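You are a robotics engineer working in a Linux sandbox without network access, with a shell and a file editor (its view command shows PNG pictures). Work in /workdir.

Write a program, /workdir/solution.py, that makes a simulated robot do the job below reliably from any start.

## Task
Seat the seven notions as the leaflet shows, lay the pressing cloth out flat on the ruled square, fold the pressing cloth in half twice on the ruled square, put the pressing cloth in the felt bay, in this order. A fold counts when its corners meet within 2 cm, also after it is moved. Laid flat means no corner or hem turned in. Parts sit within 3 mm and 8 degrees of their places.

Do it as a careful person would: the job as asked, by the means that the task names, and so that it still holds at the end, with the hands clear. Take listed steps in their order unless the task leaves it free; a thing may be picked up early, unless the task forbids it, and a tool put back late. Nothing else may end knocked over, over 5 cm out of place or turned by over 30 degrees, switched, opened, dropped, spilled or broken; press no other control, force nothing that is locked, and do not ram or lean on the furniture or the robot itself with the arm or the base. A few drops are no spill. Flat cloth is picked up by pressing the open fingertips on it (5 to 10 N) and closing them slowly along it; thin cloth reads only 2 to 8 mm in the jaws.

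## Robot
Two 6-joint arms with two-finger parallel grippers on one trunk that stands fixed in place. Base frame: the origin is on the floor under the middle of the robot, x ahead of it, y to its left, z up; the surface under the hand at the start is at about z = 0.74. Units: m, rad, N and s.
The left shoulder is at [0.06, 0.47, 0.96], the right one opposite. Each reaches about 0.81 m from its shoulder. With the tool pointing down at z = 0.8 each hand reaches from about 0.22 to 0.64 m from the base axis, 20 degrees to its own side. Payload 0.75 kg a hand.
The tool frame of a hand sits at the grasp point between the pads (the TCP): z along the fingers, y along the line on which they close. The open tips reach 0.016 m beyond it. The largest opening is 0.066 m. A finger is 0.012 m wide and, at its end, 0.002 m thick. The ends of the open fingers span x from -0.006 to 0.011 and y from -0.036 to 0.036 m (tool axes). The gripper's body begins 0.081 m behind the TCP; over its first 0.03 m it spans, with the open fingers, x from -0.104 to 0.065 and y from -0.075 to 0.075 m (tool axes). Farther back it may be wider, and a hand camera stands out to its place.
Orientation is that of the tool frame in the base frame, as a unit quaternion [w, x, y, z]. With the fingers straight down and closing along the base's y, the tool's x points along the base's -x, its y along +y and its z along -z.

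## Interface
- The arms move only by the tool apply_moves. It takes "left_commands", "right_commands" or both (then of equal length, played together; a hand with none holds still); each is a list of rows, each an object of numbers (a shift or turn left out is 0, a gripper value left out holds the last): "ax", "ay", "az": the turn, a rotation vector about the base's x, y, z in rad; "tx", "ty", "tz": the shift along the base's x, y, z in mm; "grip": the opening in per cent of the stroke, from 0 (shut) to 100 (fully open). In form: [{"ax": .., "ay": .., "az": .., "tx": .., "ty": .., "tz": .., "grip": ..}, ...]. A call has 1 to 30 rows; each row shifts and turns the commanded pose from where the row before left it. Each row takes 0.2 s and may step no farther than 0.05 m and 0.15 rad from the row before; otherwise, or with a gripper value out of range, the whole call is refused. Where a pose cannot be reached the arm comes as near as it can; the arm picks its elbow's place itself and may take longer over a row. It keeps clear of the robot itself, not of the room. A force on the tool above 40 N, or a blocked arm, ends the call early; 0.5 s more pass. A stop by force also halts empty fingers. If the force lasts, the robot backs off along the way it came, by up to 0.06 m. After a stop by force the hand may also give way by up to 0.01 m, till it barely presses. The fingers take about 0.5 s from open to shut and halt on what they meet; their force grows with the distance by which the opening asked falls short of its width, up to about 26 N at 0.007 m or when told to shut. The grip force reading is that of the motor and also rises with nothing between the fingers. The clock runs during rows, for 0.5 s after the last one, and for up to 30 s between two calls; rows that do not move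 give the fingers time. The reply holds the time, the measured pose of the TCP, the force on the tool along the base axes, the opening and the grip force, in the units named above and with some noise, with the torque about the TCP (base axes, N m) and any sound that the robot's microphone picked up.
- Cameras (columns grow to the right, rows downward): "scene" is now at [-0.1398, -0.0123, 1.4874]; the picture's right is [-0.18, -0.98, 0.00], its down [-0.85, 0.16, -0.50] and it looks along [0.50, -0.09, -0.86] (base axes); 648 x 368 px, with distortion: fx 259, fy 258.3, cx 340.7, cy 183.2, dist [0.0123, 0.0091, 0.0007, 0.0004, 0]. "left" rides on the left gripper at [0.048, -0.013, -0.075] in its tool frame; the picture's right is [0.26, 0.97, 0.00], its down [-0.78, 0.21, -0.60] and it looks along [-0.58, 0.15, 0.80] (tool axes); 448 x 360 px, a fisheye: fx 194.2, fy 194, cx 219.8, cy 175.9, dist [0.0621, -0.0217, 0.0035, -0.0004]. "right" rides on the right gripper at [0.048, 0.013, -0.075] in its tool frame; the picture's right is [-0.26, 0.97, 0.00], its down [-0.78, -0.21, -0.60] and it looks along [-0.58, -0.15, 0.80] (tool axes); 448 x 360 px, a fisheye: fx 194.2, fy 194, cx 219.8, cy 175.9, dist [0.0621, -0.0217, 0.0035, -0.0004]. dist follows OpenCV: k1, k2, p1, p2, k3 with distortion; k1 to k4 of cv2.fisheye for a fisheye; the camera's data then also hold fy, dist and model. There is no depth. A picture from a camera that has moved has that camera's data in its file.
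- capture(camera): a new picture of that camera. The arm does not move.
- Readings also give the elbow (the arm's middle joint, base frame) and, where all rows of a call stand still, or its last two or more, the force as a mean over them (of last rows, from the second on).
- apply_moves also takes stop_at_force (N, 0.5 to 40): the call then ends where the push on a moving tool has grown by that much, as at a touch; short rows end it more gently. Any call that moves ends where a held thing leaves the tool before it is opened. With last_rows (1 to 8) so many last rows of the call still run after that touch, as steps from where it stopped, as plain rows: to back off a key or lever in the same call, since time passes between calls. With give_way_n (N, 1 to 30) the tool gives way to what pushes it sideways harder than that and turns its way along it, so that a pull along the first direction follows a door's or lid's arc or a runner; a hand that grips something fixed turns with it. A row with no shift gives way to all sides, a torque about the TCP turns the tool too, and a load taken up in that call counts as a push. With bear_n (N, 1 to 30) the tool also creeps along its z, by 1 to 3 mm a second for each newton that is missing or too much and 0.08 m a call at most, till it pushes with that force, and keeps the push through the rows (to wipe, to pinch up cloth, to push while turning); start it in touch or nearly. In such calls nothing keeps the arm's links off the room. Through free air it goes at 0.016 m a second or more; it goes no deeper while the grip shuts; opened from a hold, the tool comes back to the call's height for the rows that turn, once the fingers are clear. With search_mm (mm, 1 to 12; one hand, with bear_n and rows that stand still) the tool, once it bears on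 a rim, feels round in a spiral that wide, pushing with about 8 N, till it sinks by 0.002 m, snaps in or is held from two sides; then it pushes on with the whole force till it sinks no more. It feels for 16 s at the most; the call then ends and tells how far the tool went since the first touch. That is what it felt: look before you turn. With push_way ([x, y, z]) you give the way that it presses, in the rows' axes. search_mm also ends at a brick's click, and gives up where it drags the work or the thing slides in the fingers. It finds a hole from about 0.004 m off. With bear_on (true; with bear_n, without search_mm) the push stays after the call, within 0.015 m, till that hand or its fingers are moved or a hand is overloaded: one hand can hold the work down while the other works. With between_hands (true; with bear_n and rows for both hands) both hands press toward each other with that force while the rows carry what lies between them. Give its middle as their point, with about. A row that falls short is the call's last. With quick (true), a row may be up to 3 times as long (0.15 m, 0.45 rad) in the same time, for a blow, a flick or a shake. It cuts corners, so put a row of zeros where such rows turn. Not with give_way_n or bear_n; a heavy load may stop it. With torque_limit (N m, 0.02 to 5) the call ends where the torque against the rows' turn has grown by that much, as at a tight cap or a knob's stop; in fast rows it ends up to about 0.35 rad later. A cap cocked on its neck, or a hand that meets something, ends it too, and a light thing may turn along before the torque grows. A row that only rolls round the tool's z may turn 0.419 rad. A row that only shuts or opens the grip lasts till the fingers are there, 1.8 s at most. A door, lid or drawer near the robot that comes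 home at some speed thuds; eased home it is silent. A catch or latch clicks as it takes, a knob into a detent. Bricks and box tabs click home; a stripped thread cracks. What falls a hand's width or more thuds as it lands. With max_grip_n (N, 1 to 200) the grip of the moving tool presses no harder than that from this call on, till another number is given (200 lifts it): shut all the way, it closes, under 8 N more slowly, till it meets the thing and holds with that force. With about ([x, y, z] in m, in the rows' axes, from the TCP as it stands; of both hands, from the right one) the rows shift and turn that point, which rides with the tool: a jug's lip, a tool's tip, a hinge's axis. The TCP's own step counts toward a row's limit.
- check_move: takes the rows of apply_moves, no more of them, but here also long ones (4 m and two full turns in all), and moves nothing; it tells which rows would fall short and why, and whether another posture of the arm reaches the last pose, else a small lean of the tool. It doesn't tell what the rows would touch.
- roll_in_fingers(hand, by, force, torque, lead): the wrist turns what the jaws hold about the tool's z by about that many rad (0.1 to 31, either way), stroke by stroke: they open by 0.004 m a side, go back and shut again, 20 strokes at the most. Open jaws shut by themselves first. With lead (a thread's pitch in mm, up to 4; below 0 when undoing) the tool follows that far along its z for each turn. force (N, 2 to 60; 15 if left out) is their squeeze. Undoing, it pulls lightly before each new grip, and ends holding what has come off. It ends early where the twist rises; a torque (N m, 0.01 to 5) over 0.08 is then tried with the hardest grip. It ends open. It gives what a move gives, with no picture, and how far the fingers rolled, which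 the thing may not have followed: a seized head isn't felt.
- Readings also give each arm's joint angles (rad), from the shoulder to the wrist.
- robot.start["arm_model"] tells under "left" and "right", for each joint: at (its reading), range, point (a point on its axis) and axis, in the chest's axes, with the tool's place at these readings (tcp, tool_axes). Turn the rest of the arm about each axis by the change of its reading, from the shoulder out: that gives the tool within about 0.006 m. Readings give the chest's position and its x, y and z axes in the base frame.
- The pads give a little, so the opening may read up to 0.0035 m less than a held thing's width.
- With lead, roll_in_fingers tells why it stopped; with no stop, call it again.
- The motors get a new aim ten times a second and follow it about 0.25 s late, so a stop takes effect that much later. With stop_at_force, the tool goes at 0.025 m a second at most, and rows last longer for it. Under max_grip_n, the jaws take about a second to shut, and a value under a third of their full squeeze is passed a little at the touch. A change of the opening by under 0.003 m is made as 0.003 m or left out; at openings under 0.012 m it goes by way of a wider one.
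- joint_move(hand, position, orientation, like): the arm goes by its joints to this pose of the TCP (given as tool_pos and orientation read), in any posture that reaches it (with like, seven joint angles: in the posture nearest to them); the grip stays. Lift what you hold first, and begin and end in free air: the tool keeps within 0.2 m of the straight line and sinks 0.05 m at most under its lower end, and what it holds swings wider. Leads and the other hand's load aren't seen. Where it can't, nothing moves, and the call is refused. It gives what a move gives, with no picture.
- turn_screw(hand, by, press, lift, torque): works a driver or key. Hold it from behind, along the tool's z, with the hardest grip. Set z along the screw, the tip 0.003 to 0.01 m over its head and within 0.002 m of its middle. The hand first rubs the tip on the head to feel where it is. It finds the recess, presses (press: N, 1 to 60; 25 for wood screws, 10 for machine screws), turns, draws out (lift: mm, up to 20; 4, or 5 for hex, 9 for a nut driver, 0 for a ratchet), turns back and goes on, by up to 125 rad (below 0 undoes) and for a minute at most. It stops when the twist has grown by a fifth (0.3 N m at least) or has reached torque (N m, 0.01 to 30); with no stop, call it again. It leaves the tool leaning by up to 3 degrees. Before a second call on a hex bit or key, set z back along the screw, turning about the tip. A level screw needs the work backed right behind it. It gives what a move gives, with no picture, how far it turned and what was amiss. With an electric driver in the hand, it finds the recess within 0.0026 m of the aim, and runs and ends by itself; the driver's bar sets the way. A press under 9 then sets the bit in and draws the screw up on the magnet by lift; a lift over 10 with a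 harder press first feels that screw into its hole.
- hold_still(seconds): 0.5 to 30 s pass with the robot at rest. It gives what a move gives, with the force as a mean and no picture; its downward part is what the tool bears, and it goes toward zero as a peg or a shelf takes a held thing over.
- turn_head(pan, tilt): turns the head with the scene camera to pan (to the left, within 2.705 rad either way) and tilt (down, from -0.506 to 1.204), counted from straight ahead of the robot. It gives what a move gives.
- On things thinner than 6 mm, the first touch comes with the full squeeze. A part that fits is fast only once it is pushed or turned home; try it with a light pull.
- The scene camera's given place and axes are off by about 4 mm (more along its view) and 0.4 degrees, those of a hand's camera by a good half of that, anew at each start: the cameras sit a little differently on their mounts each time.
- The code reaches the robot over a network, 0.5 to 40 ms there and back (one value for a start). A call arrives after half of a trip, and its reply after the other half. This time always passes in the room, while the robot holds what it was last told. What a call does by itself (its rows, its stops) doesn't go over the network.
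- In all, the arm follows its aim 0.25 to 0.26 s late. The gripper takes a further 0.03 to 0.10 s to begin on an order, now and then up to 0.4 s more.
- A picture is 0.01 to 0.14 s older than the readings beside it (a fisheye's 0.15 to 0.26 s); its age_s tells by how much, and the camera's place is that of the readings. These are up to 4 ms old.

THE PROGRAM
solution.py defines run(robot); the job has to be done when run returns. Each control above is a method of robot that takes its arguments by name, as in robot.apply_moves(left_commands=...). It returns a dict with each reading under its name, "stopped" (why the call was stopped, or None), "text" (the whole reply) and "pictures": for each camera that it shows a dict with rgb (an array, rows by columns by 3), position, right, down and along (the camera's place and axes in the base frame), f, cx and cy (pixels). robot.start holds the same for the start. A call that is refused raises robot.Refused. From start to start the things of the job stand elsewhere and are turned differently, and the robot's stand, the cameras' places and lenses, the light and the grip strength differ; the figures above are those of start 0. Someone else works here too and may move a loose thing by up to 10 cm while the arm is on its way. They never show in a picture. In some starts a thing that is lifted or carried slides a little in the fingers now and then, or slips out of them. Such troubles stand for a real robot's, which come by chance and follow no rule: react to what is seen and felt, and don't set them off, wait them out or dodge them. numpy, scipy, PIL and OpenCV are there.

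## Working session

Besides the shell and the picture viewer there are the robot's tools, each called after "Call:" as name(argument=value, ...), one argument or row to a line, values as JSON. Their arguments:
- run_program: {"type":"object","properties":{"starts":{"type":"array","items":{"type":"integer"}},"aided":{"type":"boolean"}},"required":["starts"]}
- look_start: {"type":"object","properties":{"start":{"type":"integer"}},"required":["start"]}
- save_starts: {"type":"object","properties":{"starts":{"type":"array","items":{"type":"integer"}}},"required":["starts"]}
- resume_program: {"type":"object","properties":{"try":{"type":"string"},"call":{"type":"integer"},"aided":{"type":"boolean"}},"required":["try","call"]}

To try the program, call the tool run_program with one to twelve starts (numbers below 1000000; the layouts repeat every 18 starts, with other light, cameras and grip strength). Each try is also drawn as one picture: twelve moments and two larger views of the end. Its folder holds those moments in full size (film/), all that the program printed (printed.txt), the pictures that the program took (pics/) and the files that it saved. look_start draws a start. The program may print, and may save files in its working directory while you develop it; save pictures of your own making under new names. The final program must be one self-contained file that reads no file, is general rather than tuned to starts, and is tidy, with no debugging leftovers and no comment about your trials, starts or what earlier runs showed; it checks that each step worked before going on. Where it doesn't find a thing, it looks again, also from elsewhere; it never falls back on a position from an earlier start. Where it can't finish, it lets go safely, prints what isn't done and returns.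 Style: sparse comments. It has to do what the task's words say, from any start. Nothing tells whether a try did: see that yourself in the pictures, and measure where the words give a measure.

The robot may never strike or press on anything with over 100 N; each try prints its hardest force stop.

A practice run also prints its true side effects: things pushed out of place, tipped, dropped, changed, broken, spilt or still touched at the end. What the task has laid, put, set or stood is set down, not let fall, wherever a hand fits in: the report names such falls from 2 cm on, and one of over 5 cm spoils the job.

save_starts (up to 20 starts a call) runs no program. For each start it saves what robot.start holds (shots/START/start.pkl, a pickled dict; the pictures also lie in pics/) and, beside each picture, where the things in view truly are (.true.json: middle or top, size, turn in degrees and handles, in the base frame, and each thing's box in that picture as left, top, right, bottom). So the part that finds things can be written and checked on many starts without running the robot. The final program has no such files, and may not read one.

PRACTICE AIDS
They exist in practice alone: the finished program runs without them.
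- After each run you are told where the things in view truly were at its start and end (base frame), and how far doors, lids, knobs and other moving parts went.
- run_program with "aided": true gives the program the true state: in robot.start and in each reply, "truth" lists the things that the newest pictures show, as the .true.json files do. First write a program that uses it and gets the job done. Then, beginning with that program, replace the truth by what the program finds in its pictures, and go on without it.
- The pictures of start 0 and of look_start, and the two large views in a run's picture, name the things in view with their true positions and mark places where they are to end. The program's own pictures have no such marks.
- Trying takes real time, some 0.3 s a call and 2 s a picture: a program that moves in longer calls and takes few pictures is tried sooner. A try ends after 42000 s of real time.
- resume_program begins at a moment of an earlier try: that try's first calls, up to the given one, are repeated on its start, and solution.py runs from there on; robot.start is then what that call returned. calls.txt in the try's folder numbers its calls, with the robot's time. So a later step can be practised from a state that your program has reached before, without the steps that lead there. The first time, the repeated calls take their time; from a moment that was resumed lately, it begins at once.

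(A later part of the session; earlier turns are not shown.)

```bash
cd /workdir && cp -r src bak_src_087 && cat e45.py e47.py e17.py e18.py e19.py; cat old/h_fold_classic.py; cat v2.sh hw.py tv.py zs.py
```

```text
P.update(Q)
def body(robot):
    rig,L,R=resume(robot); m=rig.mat
    if FIRST:
        DEV('start'); C=own(rig); C=C[np.argsort([(bearing(p-C.mean(0))-np.pi/2)%(2*np.pi) for p in C])]
        loud_crease(rig,Crease(rig,(C[0]+C[3])/2,(C[1]+C[2])/2,-1,m([-0.07,0,0])),'fold 1')
        turn_strip(rig,survey(rig).sheet(),m([0.012,0.08,0])); rig.park(L,R); mark(rig,'turned')
    P.update(Q2); c=survey(rig).sheet(); DEV("strip"); C=own(rig); C=C[np.argsort(C[:,0])]; A,B=C[2:].mean(0),C[:2].mean(0)
    b=at_height((A+B)/2,TABLE); n=np.cross(UP,unit(at_height(A-B,0))); a=b+n*(((c[0].p+c[3].p)/2-b)@n)
    loud_crease(rig,Crease(rig,a,b,WAY,m([-0.1 if WAY<0 else 0.05,0,0])),'fold 2')
    closeup(rig,R,own(rig).mean(0)-[0.0,-0.03,0],'held folded')
def body(robot):
    rig,L,R=resume(robot); m=rig.mat
    c=survey(rig).sheet()[0]; tip=at_height(own(rig,1),TABLE); inw=c.inward; yaw=bearing(inw)+np.pi/2
    def at(d,z,lean=0.0):
        Rr=tool_axes(yaw,lean*inw[:2]); return Pose(tip+inw*d+UP*z-Rr@[0,0,TIP],Rr)
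    hover(rig,{L:at(DEEP-0.016,0)},0.032); look_on_mat(rig,L)
    press(rig,{L:at(DEEP-0.016,0)},{L:0.032},2.0); keep('held open',rig.look(L))
    rig.play({L:[at(DEEP-w/2,0) for w in np.linspace(0.032,0,7)]},{L:np.linspace(0.032,0,7)},loads=0); rig.grip({L:0.0}); keep('held shut',rig.look(L)); DEV('shut')
    rig.move({L:[at(DEEP+0.01,0.025,0.2),at(DEEP+0.04,0.035,LEAN),at(DEEP+FAR,HIGH,LEAN)]},0.01); keep('held over',rig.look(L)); DEV('over')
    rig.move({L:[at(DEEP+0.04,0.04,LEAN),at(DEEP+0.005,0.035,0.6)]},0.01); keep('held back',rig.look(L)); DEV('back')
    rig.let_go([L],0.03); lift(rig,L); closeup(rig,L,own(rig,1),'held after')
    rig.park(L); DEV('dressed'); mark(rig,'dressed')
def body(robot):
    rig,L,R=begin(robot) if 'STATE' not in globals() else resume(robot)
    cloth=bring_onto_mat(rig,[-0.025,-0.02],0.025); mark(rig,'slid')
    for k in range(3):
        C=cloth.corners(); print([(c.blue,round(float(c.misfit),2),(1e3*rig.mat.local(c.p)[:2]).round().tolist()) for c in C])
        a,b,shift=choose_pair(rig,C); print(shift)
        if not length(shift): break
        shift_cloth(rig,rig.mat.local(cloth.plan.points[cloth.mask])[:,:2],shift[:2]*1.3); cloth=survey(rig)
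    ok=take_two_corners(rig,a,b); print('took',ok); mark(rig,'took')
    if ok: lay_out(rig,1 if np.cross(b.p - a.p, a.inward + b.inward)[2] < 0 else -1)
    rig.let_go(rig.arms,0.03); rig.park(L,R); DEV('laid'); print(sides(rig)); mark(rig,'laid')
def body(robot):
    rig,L,R=resume(robot); m=rig.mat
    closeup(rig,L,own(rig,0),'before'); closeup(rig,L,m([-0.13,0.13,0]),'before'); closeup(rig,R,own(rig,3),'before')
    put_finger(rig,R,m([0.06,-0.06,0]))
    c=m([-0.143,0.143,0]); inward=unit([1,-1,0])
    a=c+0.075*inward+UP*0.004; b=c+0.008*inward+UP*0.003
    pose=fingertip(L,a); rig.go(L,[pose.shifted(UP*0.06),pose.shifted(UP*0.02),pose],0.02,width=0.013,within=0.001)
    stroke(rig,L,[a,b],0,0.005); DEV('mid')
    rig.play({L:[fingertip(L,at_height(b,TABLE))]*4},loads=np.array([2,5,6,6])); DEV('mid')
    lift(rig,L,R); closeup(rig,L,c,'swept')
    rig.park(L,R); DEV('laid'); print(sides(rig)); mark(rig,'swept')
    P={a:at_height(own(rig,i),TABLE)+np.array([-0.02,-a.side*0.008,0]) for a,i in ((L,0),(R,3))}
    for a in rig.arms: put_finger(rig,a,P[a])
    DEV('mid')
    rig.play({a:[fingertip(a,P[a]+t*np.array([-0.008,a.side*0.014,0])) for t in np.linspace(0.2,1,5)] for a in rig.arms},loads=6); DEV('mid')
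    lift(rig,L,R); closeup(rig,L,own(rig,0),'spread');  closeup(rig,R,own(rig,3),'spread')
    rig.park(L,R); DEV('laid'); print(sides(rig)); mark(rig,'spread')
def turn_out(rig,arm,hinge,inward,size):
    r=max(0.65*size,0.012)
    route=[hinge+inward*(1.3*size+0.012)+UP*0.004]+[hinge+r*np.cos(a)*inward+UP*max(0.004,0.85*r*np.sin(a)) for a in np.radians([20,60,90,120,150])]
    end=hinge-inward*(r+0.002)
    pose=fingertip(arm,route[0]); rig.go(arm,[arm.pose.shifted(UP * np.clip(0.84 - arm.pose.p[2], 0, 0.2)),pose.shifted(UP*0.06),pose.shifted(UP*0.02),pose],0.025,width=0.013,within=0.001)
    stroke(rig,arm,route+[end+UP*0.002],0,0.005)
    rig.play({arm:[fingertip(arm,end)]*4},loads=np.array([2,5,6,6])); DEV('mid')
def body(robot):
    rig,L,R=resume(robot); m=rig.mat
    C=survey(rig).sheet(); print([round(1e3*c.short) for c in C])
    put_finger(rig,R,m([0.06,-0.06,0]))
    closeup(rig,L,C[0].p,'before'); c=ClothMap(look_on_mat(rig,L),m,0.001).square_corner(C[0]); print(c.short)
    turn_out(rig,L,c.p+c.short*c.inward,c.inward,c.short)
    lift(rig,L,R); closeup(rig,L,c.p,'swept'); c=ClothMap(look_on_mat(rig,L),m,0.001).square_corner(C[0]); print(c.short)
    C=survey(rig).sheet(); print([round(1e3*c.short) for c in C]); DEV('laid'); print(sides(rig)); mark(rig,'flat')
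    fold(rig,C)
def fold(rig,C,bite=0.03,side=0.012):
    L,R=rig.arms; m=rig.mat
    near={L:C[0],R:C[1]}; far={L:C[3],R:C[2]}
    poses={}; start={}; end={}
    for a in rig.arms:
        c=near[a]; along=c.hems[1] if a is L else c.hems[0]; hem=c.hems[0] if a is L else c.hems[1]
        start[a]=c.p+along*(bite-0.02)+hem*side
        poses[a]=pinch_pose(a,start[a],bearing(hem),0.04,surroundings(rig),0.15)
        end[a]=far[a].p-along*(bite-0.01)+hem*side
    hover(rig,poses); print(pinch(rig,poses,0.04)); DEV('mid')
    for a in rig.arms: keep('held',rig.look(a))
    def at(a,t,z):
        p=at_height(start[a]+(end[a]-start[a])*t,TABLE+z); R_=tool_axes(yaw_and_lean(poses[a].R)[0],a.lean_to_reach(p+UP*0.012,REACH+0.005))
        return Pose(p-R_@[0,0,TIP],R_)
    for st in ([(0.15,0.055),(0.45,0.11),(0.55,0.11)],[(0.8,0.055)],[(1,0.015),(1,0.008)]):
        rig.move({a:[at(a,*s) for s in st] for a in rig.arms},0.012); DEV('mid')
    rig.let_go(rig.arms,0.04); DEV('mid'); lift(rig,L,R)
    closeup(rig,L,far[L].p,'folded'); closeup(rig,R,far[R].p,'folded')
    rig.park(L,R); DEV('laid'); mark(rig,'folded')
SHORT = 0.002
DROP = 0.02
RL = 0.3
PEEL = (0.8, 0.5, -0.02)


def apart(poses, width=0.0):
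    a, b = poses.values()
    return min(clearance(a, width, hand_solids(b)), clearance(b, width, hand_solids(a)))


def tips_at(points, yaws):
    """Poses with the fingertips at these points that lean just enough to reach them and to keep the hands apart."""
    for extra in np.arange(0, 0.7, 0.04):
        poses = {}
        for arm, p in points.items():
            x, y = arm.lean_to_reach(p + UP * 0.012, REACH + 0.005)
            y = -arm.side * max(-arm.side * y, extra if arm.side > 0 else extra / 2)
            R = tool_axes(yaws[arm], [x - 0.25 * np.clip((0.27 - p[0]) / 0.04, 0, 1), y])
            poses[arm] = Pose(p - R @ [0, 0, TIP], R)
        if apart(poses, 0.02) > 0.018:
            break
    return poses


def tip_of(arm):
    return arm.pose([0, 0, TIP])


def fold_axes(arm, corner):
    """At a near corner: the way along the side hem and the way along the near hem."""
    return corner.hems[::-arm.side]


def closer_look(rig, arm, corner, within=0.04):
    return corner.moved_to(ClothMap(look_on_mat(rig, arm), rig.mat, 0.001).tip(corner, within))


class Grip:
    """How a hand takes a near corner to a far one.

    Its middle is depth from the near hem and inset from the side; its jaws are skewed against the hem;
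    it ends short of the far hem.
    """

    def __init__(self, arm, near, far, depth, inset, skew, opening, short, reverse=False):
        self.arm, self.near, self.far, self.reverse = arm, near, far, reverse
        self.depth, self.inset, self.skew, self.opening, self.short = depth, inset, skew, opening, short
        self.ahead, self.across = near.hems[::-arm.side]

    def closing(self, part=0.0):
        return turn(UP * self.arm.side * self.skew * (1 - 2 * np.clip(part, 0, 1))) @ self.ahead

    def facing(self):
        return -1 if self.reverse else 1

    def yaw(self, part=0.0):
        return bearing(self.closing(part)) - self.arm.side * self.facing() * np.pi / 2

    def place(self, part=0.0):
        start = self.near.p + self.depth * self.ahead + self.inset * self.across
        end = self.far.p + np.array([self.inset, self.short]) @ self.far.hems[::-self.arm.side]
        return start + (end - start) * part

    def pose(self, least_lean=0.0):
        for lean in np.arange(least_lean, 0.72, 0.03):
            pose = touching(self.place(), self.yaw(), self.facing() * lean)
            if self.arm.reaches(pose):
                break
        return pose

    def aim(self, rig):
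        hover(rig, {self.arm: self.pose()})
        seen = ClothMap(look_on_mat(rig, self.arm), rig.mat, 0.001).square_corner(self.near, 0.012)
        if seen is not None and length(seen.p - self.near.p) < 0.02:
            self.near = Corner(seen.p, self.near.hems)


class Fold:
    """Takes the near hem in both hands and lays it on the far one."""

    def __init__(self, rig, corners, left, right):
        self.rig = rig
        self.grips = [Grip(rig.left, corners[0], corners[3], *left), Grip(rig.right, corners[1], corners[2], *right)]

    def at(self, part, height, opening=0.0):
        return tips_at({grip.arm: grip.place(part) + UP * height + grip.closing(part) * opening / 2 for grip in self.grips},
                       {grip.arm: grip.yaw(part) for grip in self.grips})

    def carry(self, *stations):
        poses = [self.at(*station) for station in stations]
        return self.rig.move({arm: [station[arm] for station in poses] for arm in self.rig.arms}, 0.012)

    def peel(self):
        """The left hand curls the hem up against the right one's pressing finger, so that all layers stand in its jaws."""
        left, pinning = self.rig.left, self.grips[1]
        pin = tip_of(pinning.arm) + pinning.closing() * pinning.opening / 2
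        span, (yaw, lean), route = tip_of(left) - pin, yaw_and_lean(left.pose.R), []
        for t in (0.3, 0.65, 1):
            rise_by, R = PEEL[1] * np.sqrt(t), tool_axes(yaw, lean + ([0, -0.6] - lean) * t)
            p = pin + length(span) * (1 + PEEL[2] * t) * (np.cos(rise_by) * heading(bearing(span) - PEEL[0] * t) + UP * np.sin(rise_by))
            route.append(Pose(p - R @ [0, 0, TIP], R))
        self.rig.move({left: route}, 0.009)

    def take(self, layered):
        rig = self.rig
        for grip in self.grips:
            arm = grip.arm
            grip.aim(rig)
            if not press(rig, {arm: grip.pose()}, {arm: grip.opening}):
                return False
            if layered and arm is rig.right:
                self.peel()
            shut_slowly(rig, arm)
            if layered and arm is rig.left:
                R = tool_axes(grip.yaw(0.25), [0, -0.55])
                rig.move({arm: Pose(grip.place() + UP * 0.012 - R @ [0, 0, TIP], R)}, 0.009)
        if not all(holds_cloth(arm) for arm in rig.arms):
            return False
        self.carry((0.22, 0.07), (0.45, 0.115))
        rig.pause()
        cloth = ClothMap(rig.scene(), rig.mat)
        for grip in self.grips:
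            grip.far = grip.far.moved_to(cloth.tip(grip.far, 0.045))
        spots = [grip.near.p + 0.02 * grip.near.inward for grip in self.grips]
        left_behind = sample(cloth.mask.astype(np.float32), cloth.plan.index(spots)).max() > 0.5
        return all(holds_cloth(arm) for arm in rig.arms) and not left_behind

    def put_back(self):
        if max(tip_of(arm)[2] for arm in self.rig.arms) > TABLE + 0.02:
            self.carry((0.1, 0.04), (0, 0.012), (-0.05, 0.01))
        self.rig.let_go(self.rig.arms, 0.03)
        lift(self.rig, *self.rig.arms)

    def lay(self):
        rig = self.rig
        self.carry((0.55, 0.115), (0.72, 0.08))
        for grip in self.grips:
            grip.far = closer_look(rig, grip.arm, grip.far, 0.045)
        self.carry((0.88, 0.05), (1, DROP + 0.008), (1, DROP))
        rig.settle(self.at(1, DROP), 0.0015, 3)
        held = all(holds_cloth(arm) for arm in rig.arms)
        widths = np.array([0.006, 0.012, 0.018, 0.024, 0.024])
        poses = [self.at(1, DROP, width) for width in widths]
        rig.play({arm: [station[arm] for station in poses] for arm in rig.arms}, dict.fromkeys(rig.arms, widths))
        rig.let_go(rig.arms, 0.024)
        lift(rig, *rig.arms)
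        return held


def fold_in_half(rig, tries, layered):
    for left, right in tries:
        corners = survey(rig).sheet()
        if corners is None:
            return False
        fold = Fold(rig, corners, left, right)
        if fold.take(layered):
            return fold.lay()
        fold.put_back()
    return False


def turn_strip(rig, corners, goal):
    """Turns the once folded cloth a quarter turn under two fingertips, so that its fold lies on the left."""
    centre = np.mean([corner.p for corner in corners], 0)
    angle = wrap(bearing(rig.mat.R[:, 0]) - bearing(corners[0].p + corners[3].p - corners[1].p - corners[2].p))
    paths = {}
    for arm, corner, middle in zip(rig.arms, corners, (0.6, 0.2)):
        spot = corner.p + np.array([0.04, 0.035]) @ fold_axes(arm, corner)
        paths[arm] = [fingertip(arm, centre + (goal - centre) * min(1, 1.6 * t) + turn(UP * angle * t) @ (spot - centre) * (1 + 0.02 * min(1, 4 * t)),
                                arm.outward(spot) + angle * (t - middle)) for t in np.linspace(0, 1, 28)]
    return draw_along(rig, paths)
#!/bin/bash
# v2.sh RUN scene-slice hand-tags
cd /workdir; python3 zs.py $1 ${2:-:} 5; cp view/a.png view/b.png; python3 hw.py $1 ${3:-held}; python3 - <<'P'
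import cv2, numpy as np
a,b=cv2.imread('/workdir/view/a.png'),cv2.imread('/workdir/view/b.png')
b=cv2.resize(b,None,fx=0.63,fy=0.63,interpolation=cv2.INTER_AREA); w=max(a.shape[1],b.shape[1])
cv2.imwrite('/workdir/view/a.png',np.vstack([cv2.copyMakeBorder(x,0,0,0,w-x.shape[1],0) for x in (b,a)]))
P
from dev import *
V=[v for r in sys.argv[1].split(',') for v in views(r) if v.fisheye and v.tag.startswith(tuple(sys.argv[2].split(',')))]
if len(sys.argv)>3: V=eval('V['+sys.argv[3]+']')
show('a',montage([label(big(upright(v)[120:,90:370],1.3),f'{v.call} {v.tag}') for v in V],4,1.0))
from dev import *
# top views of the whole mat: tv.py RUNS TAGPREFIXES [slice]
V=[v for r in sys.argv[1].split(',') for v in views(r) if v.tag.startswith(tuple(sys.argv[2].split(',')))]
if len(sys.argv)>3: V=eval('V['+sys.argv[3]+']')
ims=[]
for v in V:
    t=v.truth['pressing cloth']; off=v.mat.p-v.truth['ruled square']['top']; c=v.mat.p
    P=Plan(c[0]+np.array([-.2,.21]),c[1]+np.array([-.2,.21]),0.0008,TABLE+0.002); im=np.clip(P.draw(v)[::-1,::-1],0,255).astype(np.uint8).copy()
    dots(im,np.array(im.shape[1::-1])-1-P.index(np.array(t['own_corners'])+off),1,r=2.5)
    ims.append(label(im,f'{v.call} {v.tag} {t["lies_open"]}'))
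show('a',montage(ims,3,1.0))
from dev import *
# zoomed scene views: zs.py RUNS [slice] [cols]
V=[v for r in sys.argv[1].split(',') for v in views(r) if not v.fisheye and not v.tag.startswith('scene')]
if len(sys.argv)>2: V=eval('V['+sys.argv[2]+']')
ims=[]
for v in V:
    t=v.truth['pressing cloth']; off=v.mat.p-v.truth['ruled square']['top']
    uv=v.project(np.array(t['own_corners'])+off); c=((uv.max(0)+uv.min(0))/2).astype(int); r=int(max(60,np.ptp(uv,axis=0).max()/2+15))
    o=np.maximum(c-r,0); S=460/(2*r); im=big(v.rgb[o[1]:o[1]+2*r,o[0]:o[0]+2*r],S)
    dots(im,uv-o,S,r=2.5)
    ims.append(label(im,f'{v.call} {v.tag} {t["lies_open"]}'))
show('a',montage(ims,int(sys.argv[3]) if len(sys.argv)>3 else 4,1.0))
```

```bash
cd /workdir && ls runs | sed -n '60,90p' | tr '\n' ' '; python3 zs.py 076 : 5
```

```text
058_start3 059_start3 060_start3 061_start3 062_start3 063_start3 064_start3 065_start3 066_start3 067_start3 068_start3 069_start3 070_start3 071_start3 072_start3 073_start3 074_start3 075_start3 076_start3 077_start3 078_start0 078_start11 078_start2 078_start7 079_start0 080_start0 081_start0 082_start0 082_start5 083_start5 084_start0 
```

View /workdir/view/a.png

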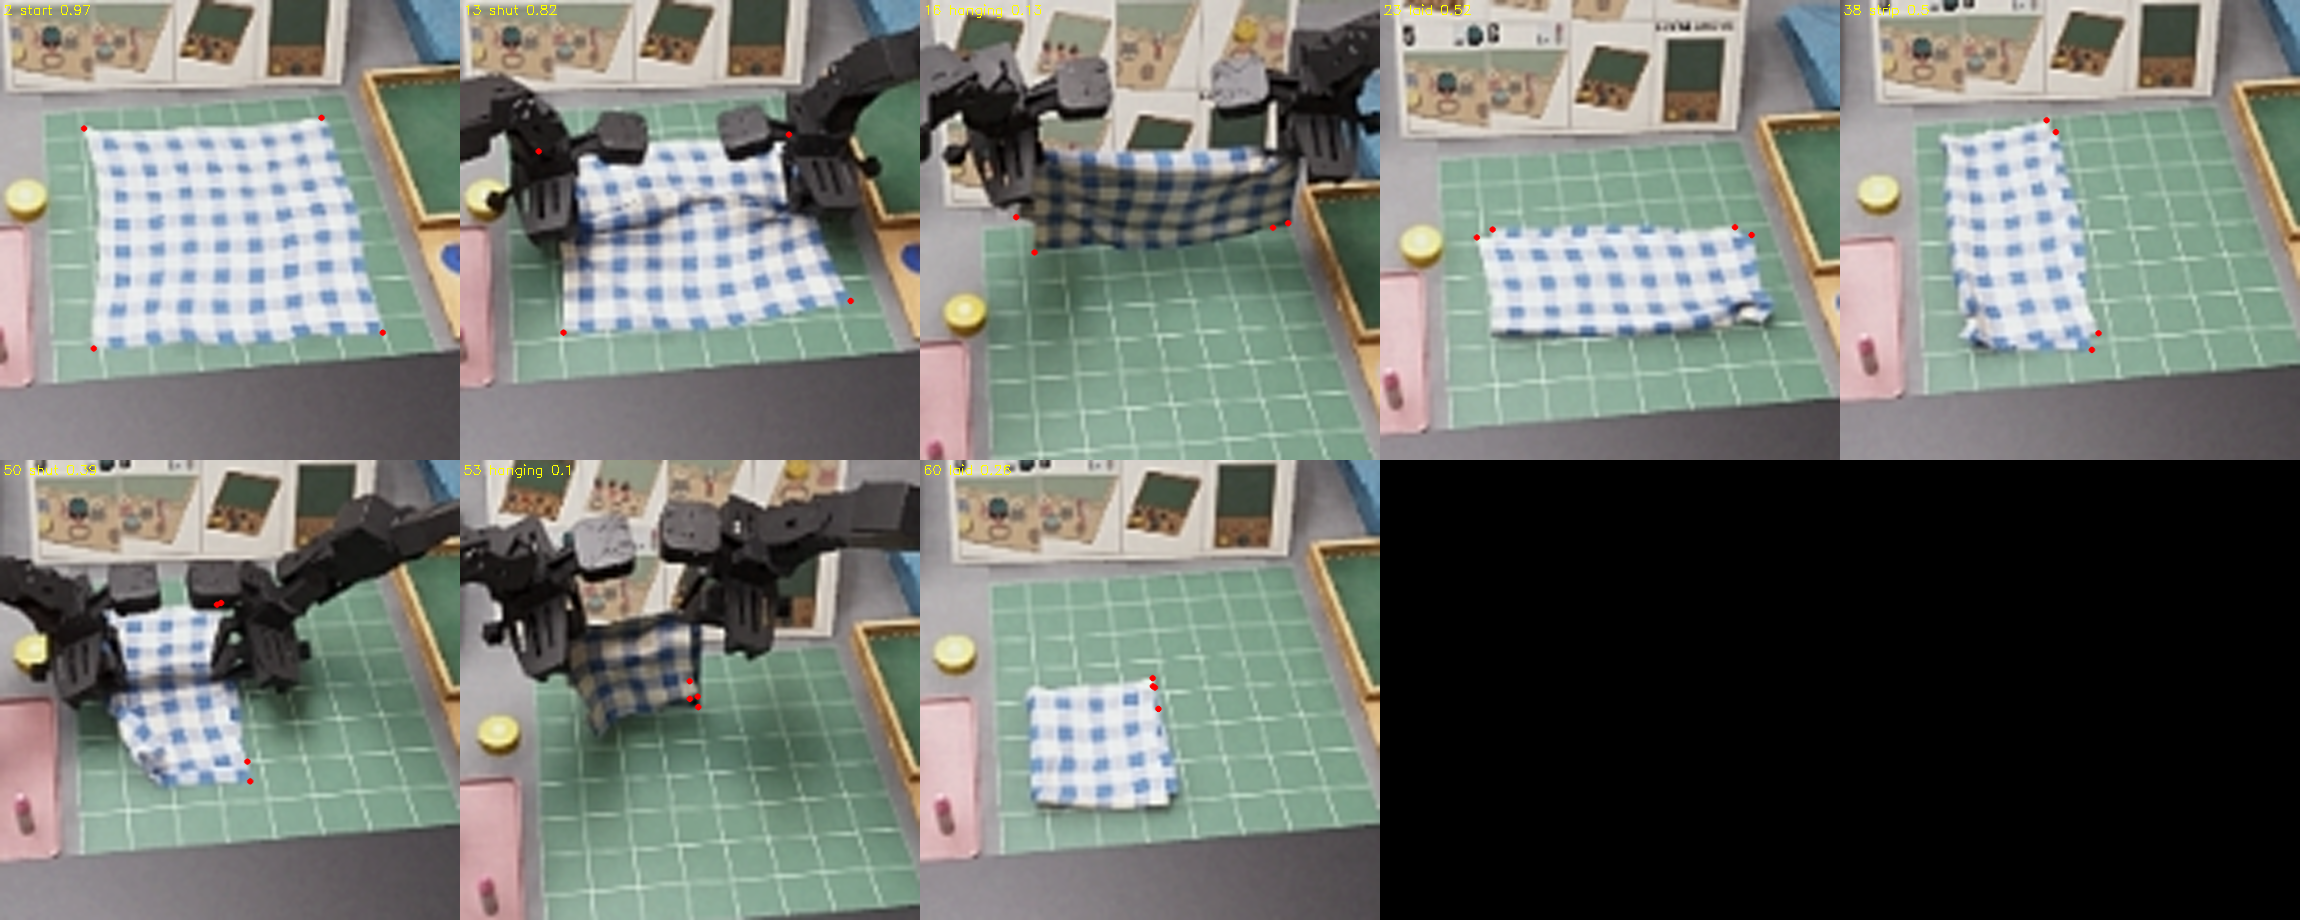

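```bash
cd /workdir && cat runs/077_start3/printed.txt | cut -c1-210; cat runs/074_start3/printed.txt | cut -c1-210 | head; python3 zs.py 077 :5 5; cp view/a.png view/b.png; python3 - <<'E'
from dev import *
V=[v for v in views('077') if v.fisheye][:3]
a=montage([label(upright(v),f'{v.call} {v.tag}') for v in V],3,1.0); b=cv2.imread('view/b.png')[:,:,::-1]; b=cv2.resize(b,None,fx=0.7,fy=0.7,interpolation=cv2.INTER_AREA)
w=max(a.shape[1],b.shape[1]); show('a',np.vstack([cv2.copyMakeBorder(np.ascontiguousarray(x).astype(np.uint8),0,0,0,w-x.shape[1],0) for x in (b,a)]))
E
```

```text
2 start [[147, 139, 6], [-144, 151, 1], [-154, -140, 1], [142, -152, 1]] 0.97 0.747 [0.066, 0.0]
   fold 1 [[0, 129], [-5, -130]] [(-91, 16), (88, 5)]
13 shut [[133, 147, 4], [-125, 147, 2], [-134, -150, 1], [129, -153, 1]] 0.9 0.758 [0.0014, 0.0017]
16 hanging [[141, 145, 27], [96, 137, 29], [110, -152, 25], [109, -151, 30]] 0.14 0.913 [0.0014, 0.0017]
23 laid [[71, 147, 6], [48, 127, 1], [52, -154, 1], [57, -153, 1]] 0.51 0.755 [0.0303, 0.0296]
gaps {'01': (30, 31), '23': (5, 5)}
== call 23 t 430.4 fold 1
== call 35 t 457.5 turned
38 strip [[170, 7, 6], [151, 33, 1], [-130, 11, 1], [-128, 6, 1]] 0.51 0.754 [0.0, 0.0]
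   fold 2 [[10, 140], [15, 30]] [(-87, 28), (92, 28)]
51 shut [[153, 8, 6], [146, 38, 1], [-121, 11, 1], [-110, 5, 1]] 0.47 0.766 [0.0054, 0.0027]
54 hanging [[96, -11, 31], [91, 130, 1], [37, 84, 1], [85, 18, 30]] 0.15 0.913 [0.002, 0.002]
61 laid [[25, -7, 7], [28, 154, 1], [6, 89, 0], [21, 24, 2]] 0.35 0.771 [0.0296, 0.0299]
gaps {'02': (98, 98), '03': (31, 32), '12': (69, 69), '23': (67, 67)}
== call 61 t 502.3 fold 2
65 held folded [6, 89, 0] 0.35
4 strip [[182, 13, 4], [166, 7, 1], [-113, 2, 4], [-118, 2, 1]] 0.5 0.756 [0.0, 0.0]
   fold 2 [[25, 132], [29, 22]] [(-88, 28), (91, 28)]
17 shut [[152, 19, 3], [136, 15, 1], [-81, 16, 5], [-93, 17, 1]] 0.36 0.767 [0.0027, 0.0024]
20 hanging [[-69, 9, 47], [-69, 11, 64], [-113, 10, 41], [-73, 24, 40]] 0.12 0.93 [0.0027, 0.0024]
27 laid [[-27, 16, 1], [2, 12, 1], [-81, 11, 5], [-56, 30, 1]] 0.29 0.779 [0.0303, 0.0303]
gaps {'01': (29, 29), '02': (54, 54), '03': (32, 32), '12': (83, 83), '13': (61, 61), '23': (31, 32)}
== call 27 t 483.0 fold 2
31 held folded [-56, 30, 1] 0.29
```

View /workdir/view/a.png

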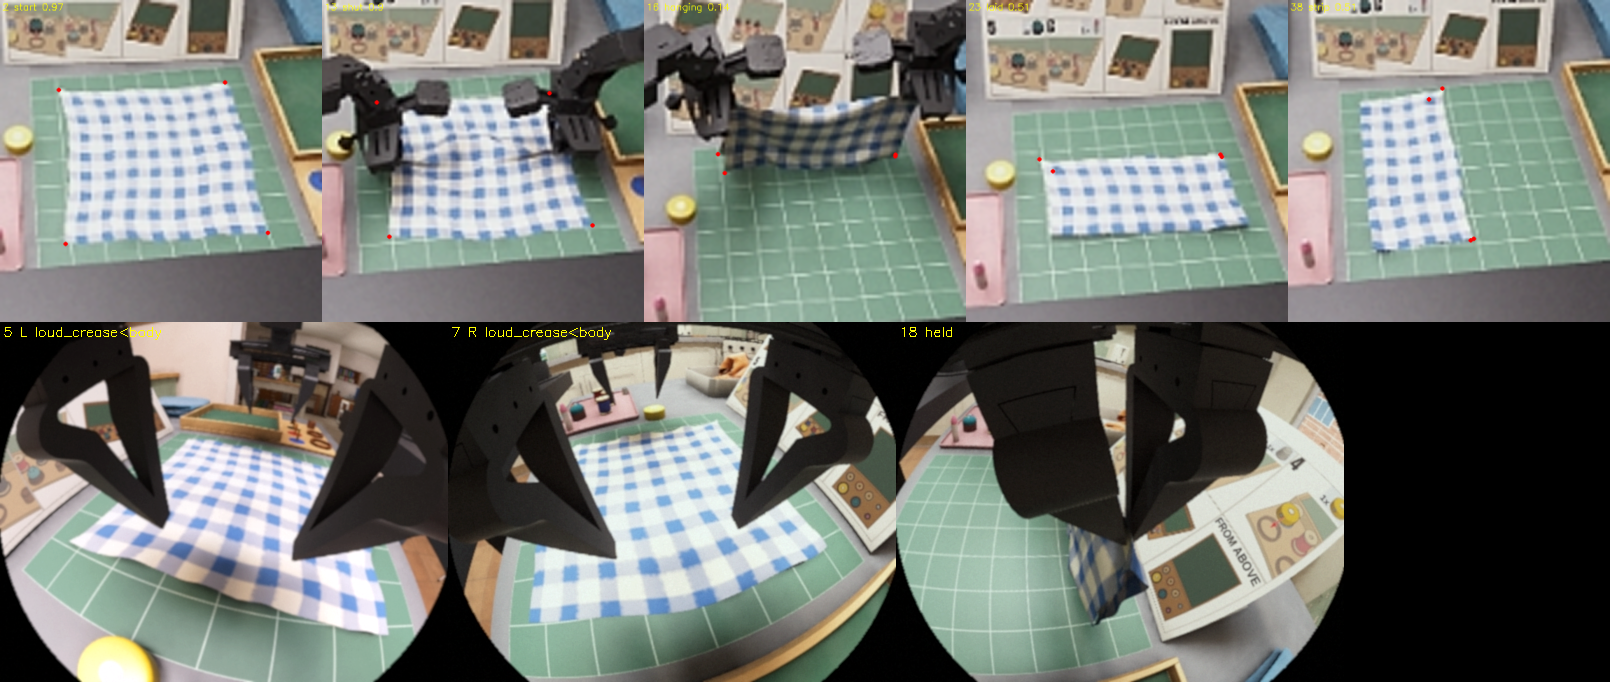

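```bash
cd /workdir && python3 - <<'E'
s=open('src/h_fold.py').read()
a=s.index('P = dict'); b=s.index('def apart')
s=s[:a]+'P = dict(inset=0.016, width=0.066, load=10.0, pace=0.044, taut=0.002, back=(0.38, 0.2), end=0.012, run=0.28, step=0.012)\n\n\n'+s[b:]
s=s.replace('''        self.start = self.finish - way * (0.135 + P["drag"])
''','''        self.start = self.finish - way * P["run"]
        self.drop = 0.159 - P["width"] / 2
''')
s=s.replace('''self.poses}, 0.012)''','''self.poses}, P["step"])''')
s=s.replace('''(0, P["top"] - 0.02), (self.start, P["top"], P["back"][0]))''','''(0, self.drop + 0.02), (self.start, self.drop + 0.025, P["back"][0]))''')
s=s.replace('''[(0.0, 0.14), (0.35, 0.105), (0.62, 0.07), (0.87, 0.028), (1.0, P["end"])]''','''[(0.0, self.drop + 0.007), (0.4, self.drop - 0.011), (0.55, self.drop - 0.027), (0.71, 0.6 * self.drop), (0.86, 0.33 * self.drop),
                (0.96, 0.018), (1.0, P["end"])]''')
open('src/h_fold.py','w').write(s)
E
cat > e45.py <<'E'
P0=dict(P); P.update(width=0.042,load=8,pace=0.006); P.update(Q)
def body(robot):
    rig,L,R=resume(robot); m=rig.mat
    if FIRST:
        DEV('start'); C=own(rig); C=C[np.argsort([(bearing(p-C.mean(0))-np.pi/2)%(2*np.pi) for p in C])]
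        loud_crease(rig,Crease(rig,(C[0]+C[3])/2,(C[1]+C[2])/2,-1,m([-0.125,0,0])),'fold 1')
        turn_strip(rig,survey(rig).sheet(),m([0.012,0.08,0])); rig.park(L,R); mark(rig,'turned')
    P.update(P0); P.update(Q2); c=survey(rig).sheet(); DEV("strip"); C=own(rig); C=C[np.argsort(C[:,0])]; A,B=C[2:].mean(0),C[:2].mean(0)
    b=at_height((A+B)/2,TABLE); n=np.cross(UP,unit(at_height(A-B,0))); a=b+n*(((c[0].p+c[3].p)/2-b)@n)
    loud_crease(rig,Crease(rig,a,b,WAY,m([-0.125 if WAY<0 else 0.12,0,0])),'fold 2')
    closeup(rig,R,own(rig).mean(0)-[0.0,-0.03,0],'held folded')
E
./p.sh e45.py 075 'Q={};Q2={};FIRST=True;WAY=-1'
```

```text
(no output)
```

Call:
resume_program(
  try="075_start3",
  call=248,
  aided=true,
)

```text
start 3: the program ran to its end; ended at 517 s after 67 calls; force stops 0; side effects: none; picture: runs/088_start3/film.png
truly, at the start (base frame, m): blue cotton reel middle [0.334, 0.115, 0.764], turned -46.0 degrees; red cotton reel middle [0.315, 0.236, 0.764], turned -20.0 degrees; black cotton reel middle [0.345, 0.179, 0.764], turned -22.0 degrees; tailors thimble middle [0.392, 0.263, 0.755], turned -48.0 degrees; round tape measure middle [0.455, 0.065, 0.751], turned -150.0 degrees; little pincushion middle [0.266, 0.125, 0.763], turned 104.0 degrees; chalk pen middle [0.252, 0.062, 0.776], turned -48.0 degrees; pressing cloth middle [0.52, 0.241, 0.756], its own corners [[0.473, 0.346, 0.741], [0.46, 0.2, 0.74], [0.578, 0.187, 0.741], [0.589, 0.336, 0.741]], 30% lying open; ruled square top [0.4, -0.18, 0.74], turned -90.0 degrees; felt bay top [0.475, -0.515, 0.748], turned -90.0 degrees; pink notions tray middle [0.312, 0.165, 0.746], turned -90.0 degrees; leaflet middle [0.701, -0.163, 0.873], turned -93.0 degrees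; wooden fitting tray middle [0.41, -0.515, 0.758], turned -90.0 degrees
truly, at the end (base frame, m): blue cotton reel middle [0.334, 0.115, 0.764], turned -46.0 degrees; red cotton reel middle [0.315, 0.236, 0.764], turned -20.0 degrees; black cotton reel middle [0.345, 0.179, 0.764], turned -22.0 degrees; tailors thimble middle [0.392, 0.263, 0.755], turned -48.0 degrees; round tape measure middle [0.44, 0.035, 0.751], turned 168.0 degrees; little pincushion middle [0.266, 0.125, 0.763], turned 104.0 degrees; chalk pen middle [0.252, 0.062, 0.776], turned -48.0 degrees; pressing cloth middle [0.325, -0.106, 0.746], its own corners [[0.392, -0.193, 0.744], [0.401, -0.17, 0.741], [0.406, -0.163, 0.741], [0.384, -0.173, 0.741]], 27% lying open; ruled square top [0.4, -0.18, 0.74], turned -90.0 degrees; felt bay top [0.475, -0.515, 0.748], turned -90.0 degrees; leaflet middle [0.701, -0.163, 0.873], turned -93.0 degrees; pink notions tray middle [0.312, 0.165, 0.746], turned -90.0 degrees; wooden fitting tray middle [0.41, -0.515, 0.758], turned -90.0 degrees
2 start [[147, 139, 6], [-144, 151, 1], [-154, -140, 1], [142, -152, 1]] 0.97 0.747 [0.066, 0.0]
   fold 1 [[0, 129], [-5, -130]] [(-91, 16), (88, 5)]
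15 shut [[136, 147, 4], [-126, 149, 2], [-135, -148, 1], [128, -153, 1]] 0.9 0.758 [0.0014, 0.0017]
18 hanging [[194, 144, 33], [141, 135, 35], [157, -151, 19], [157, -151, 25]] 0.15 0.913 [0.0014, 0.0017]
26 laid [[12, 150, 6], [4, 147, 1], [0, -149, 1], [4, -149, 1]] 0.52 0.754 [0.0299, 0.0303]
gaps {'01': (9, 10), '23': (4, 4)}
== call 26 t 441.4 fold 1
== call 36 t 466.7 turned
39 strip [[170, 6, 6], [167, 16, 1], [-128, 7, 1], [-127, 3, 1]] 0.51 0.754 [0.0, 0.0]
   fold 2 [[17, 141], [20, 24]] [(-88, 26), (91, 26)]
52 shut [[139, 11, 4], [151, 33, 1], [-107, 16, 1], [-101, 12, 1]] 0.42 0.766 [0.0024, 0.0031]
55 hanging [[184, -2, 35], [161, 19, 22], [155, 19, 10], [155, 19, 22]] 0.1 0.908 [0.0024, 0.0031]
63 laid [[-8, -13, 4], [1, 10, 1], [6, 17, 1], [-16, 7, 1]] 0.27 0.772 [0.0303, 0.0299]
gaps {'01': (25, 25), '02': (33, 33), '03': (22, 22), '12': (9, 9), '13': (17, 17), '23': (24, 24)}
== call 63 t 510.8 fold 2
67 held folded [6, 17, 1] 0.27
```

```bash
cd /workdir && ./v2.sh 088 3: held
```

```text
(no output)
```

View /workdir/view/a.png

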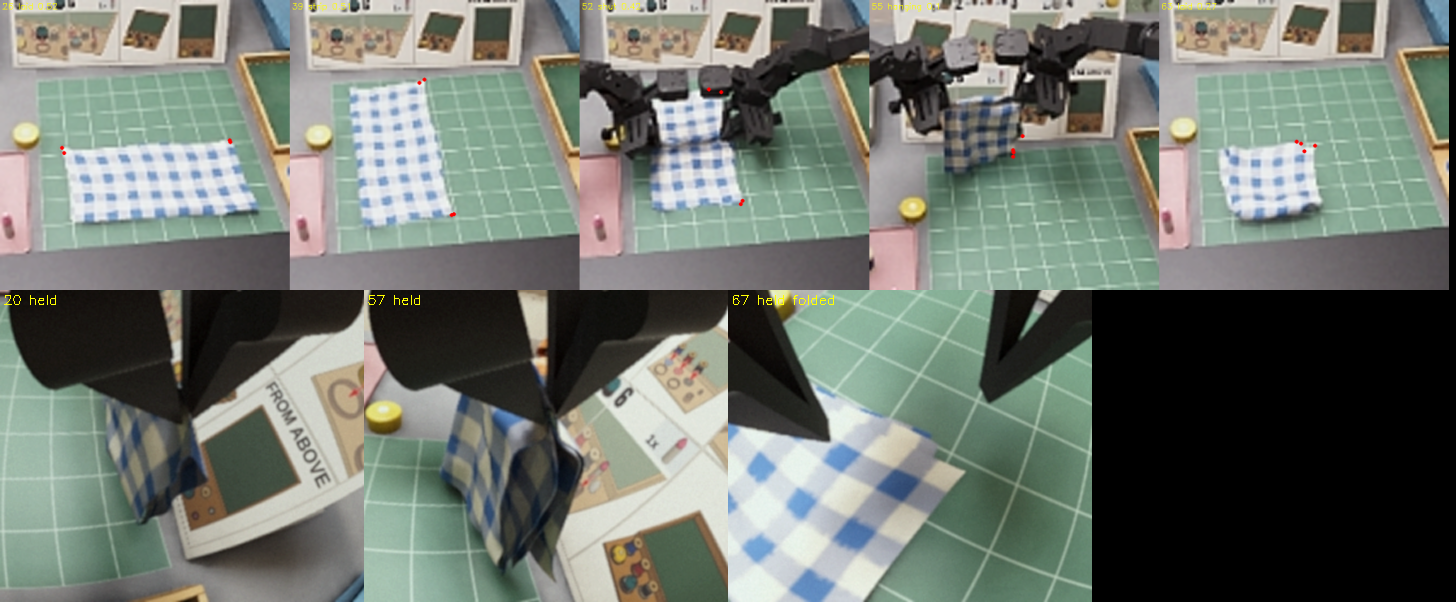

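```bash
cd /workdir && for r in 066 067 068 069 070 071 072 073 074 076; do echo "== $r $(grep -h '^Q\|^P=\|^P = ' runs/${r}_start3/solution.py 2>/dev/null | cut -c1-170 | tr '\n' ' ')"; grep -A6 "strip \[" runs/${r}_start3/printed.txt | grep "strip\|shut\|laid\|fold 2 \[" | cut -c1-140; done
```

```text
== 066 
== 067 
== 068 
== 069 P = dict(inset=0.016, width=0.066, load=10.0, pace=0.006, taut=0.002, top=0.165, back=0.2, end=0.012, drag=0.0) Q={};FIRST=True;WAY=-1 
39 strip [[171, 19, 8], [132, 45, 1], [-135, 8, 1], [-125, 4, 1]] 0.51 0.758 [0.0, 0.0]
   fold 2 [[-1, 137], [9, 35]] [(-84, 29), (95, 29)]
53 shut [[159, 40, 8], [133, 78, 1], [-105, 24, 1], [-94, 18, 1]] 0.43 0.767 [0.002, 0.0017]
63 laid [[36, 15, 3], [28, 104, 1], [-41, 156, 1], [-45, 33, 4]] 0.33 0.78 [0.0303, 0.0299]
== 070 P = dict(inset=0.016, width=0.066, load=10.0, pace=0.006, taut=0.002, top=0.165, back=0.2, end=0.012, drag=0.0) 
== 071 P = dict(inset=0.016, width=0.066, load=10.0, pace=0.006, taut=0.002, top=0.165, back=0.2, end=0.012, drag=0.0) 
== 072 P = dict(inset=0.016, width=0.066, load=10.0, pace=0.006, taut=0.002, top=0.165, back=0.2, end=0.012, drag=0.0) 
== 073 P = dict(inset=0.016, width=0.066, load=10.0, pace=0.044, taut=0.002, top=0.165, back=0.2, end=0.012, drag=0.0) Q={};FIRST=False;WAY=-1 
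4 strip [[182, 13, 4], [166, 7, 1], [-113, 2, 4], [-118, 2, 1]] 0.5 0.756 [0.0, 0.0]
   fold 2 [[25, 132], [29, 22]] [(-88, 28), (91, 28)]
16 shut [[146, 9, 4], [131, 6, 1], [-88, 16, 3], [-95, 14, 1]] 0.39 0.766 [0.0065, 0.0027]
26 laid [[9, 2, 9], [-5, 4, 4], [4, 14, 10], [15, 28, 1]] 0.23 0.777 [0.0303, 0.0303]
== 074 P = dict(inset=0.016, width=0.066, load=10.0, pace=0.044, taut=0.002, top=0.165, back=0.2, end=0.012, drag=0.0) Q={};FIRST=False;WAY=1 
4 strip [[182, 13, 4], [166, 7, 1], [-113, 2, 4], [-118, 2, 1]] 0.5 0.756 [0.0, 0.0]
   fold 2 [[25, 132], [29, 22]] [(-88, 28), (91, 28)]
17 shut [[152, 19, 3], [136, 15, 1], [-81, 16, 5], [-93, 17, 1]] 0.36 0.767 [0.0027, 0.0024]
27 laid [[-27, 16, 1], [2, 12, 1], [-81, 11, 5], [-56, 30, 1]] 0.29 0.779 [0.0303, 0.0303]
== 076 P = dict(inset=0.016, width=0.066, load=10.0, pace=0.044, taut=0.002, top=0.165, back=(0.38, 0.2), end=0.012, drag=0.04) Q={};FIRST=True;WAY=-1 
38 strip [[171, 24, 4], [153, 15, 1], [-145, 23, 1], [-127, 13, 1]] 0.5 0.769 [0.0, 0.0]
   fold 2 [[12, 132], [13, 35]] [(-89, 31), (90, 31)]
50 shut [[129, 8, 7], [132, 12, 1], [-113, 15, 1], [-90, 14, 2]] 0.39 0.775 [0.0048, 0.0027]
60 laid [[18, 12, 4], [9, 13, 1], [7, 11, 1], [-22, 12, 1]] 0.26 0.767 [0.0306, 0.0296]
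```

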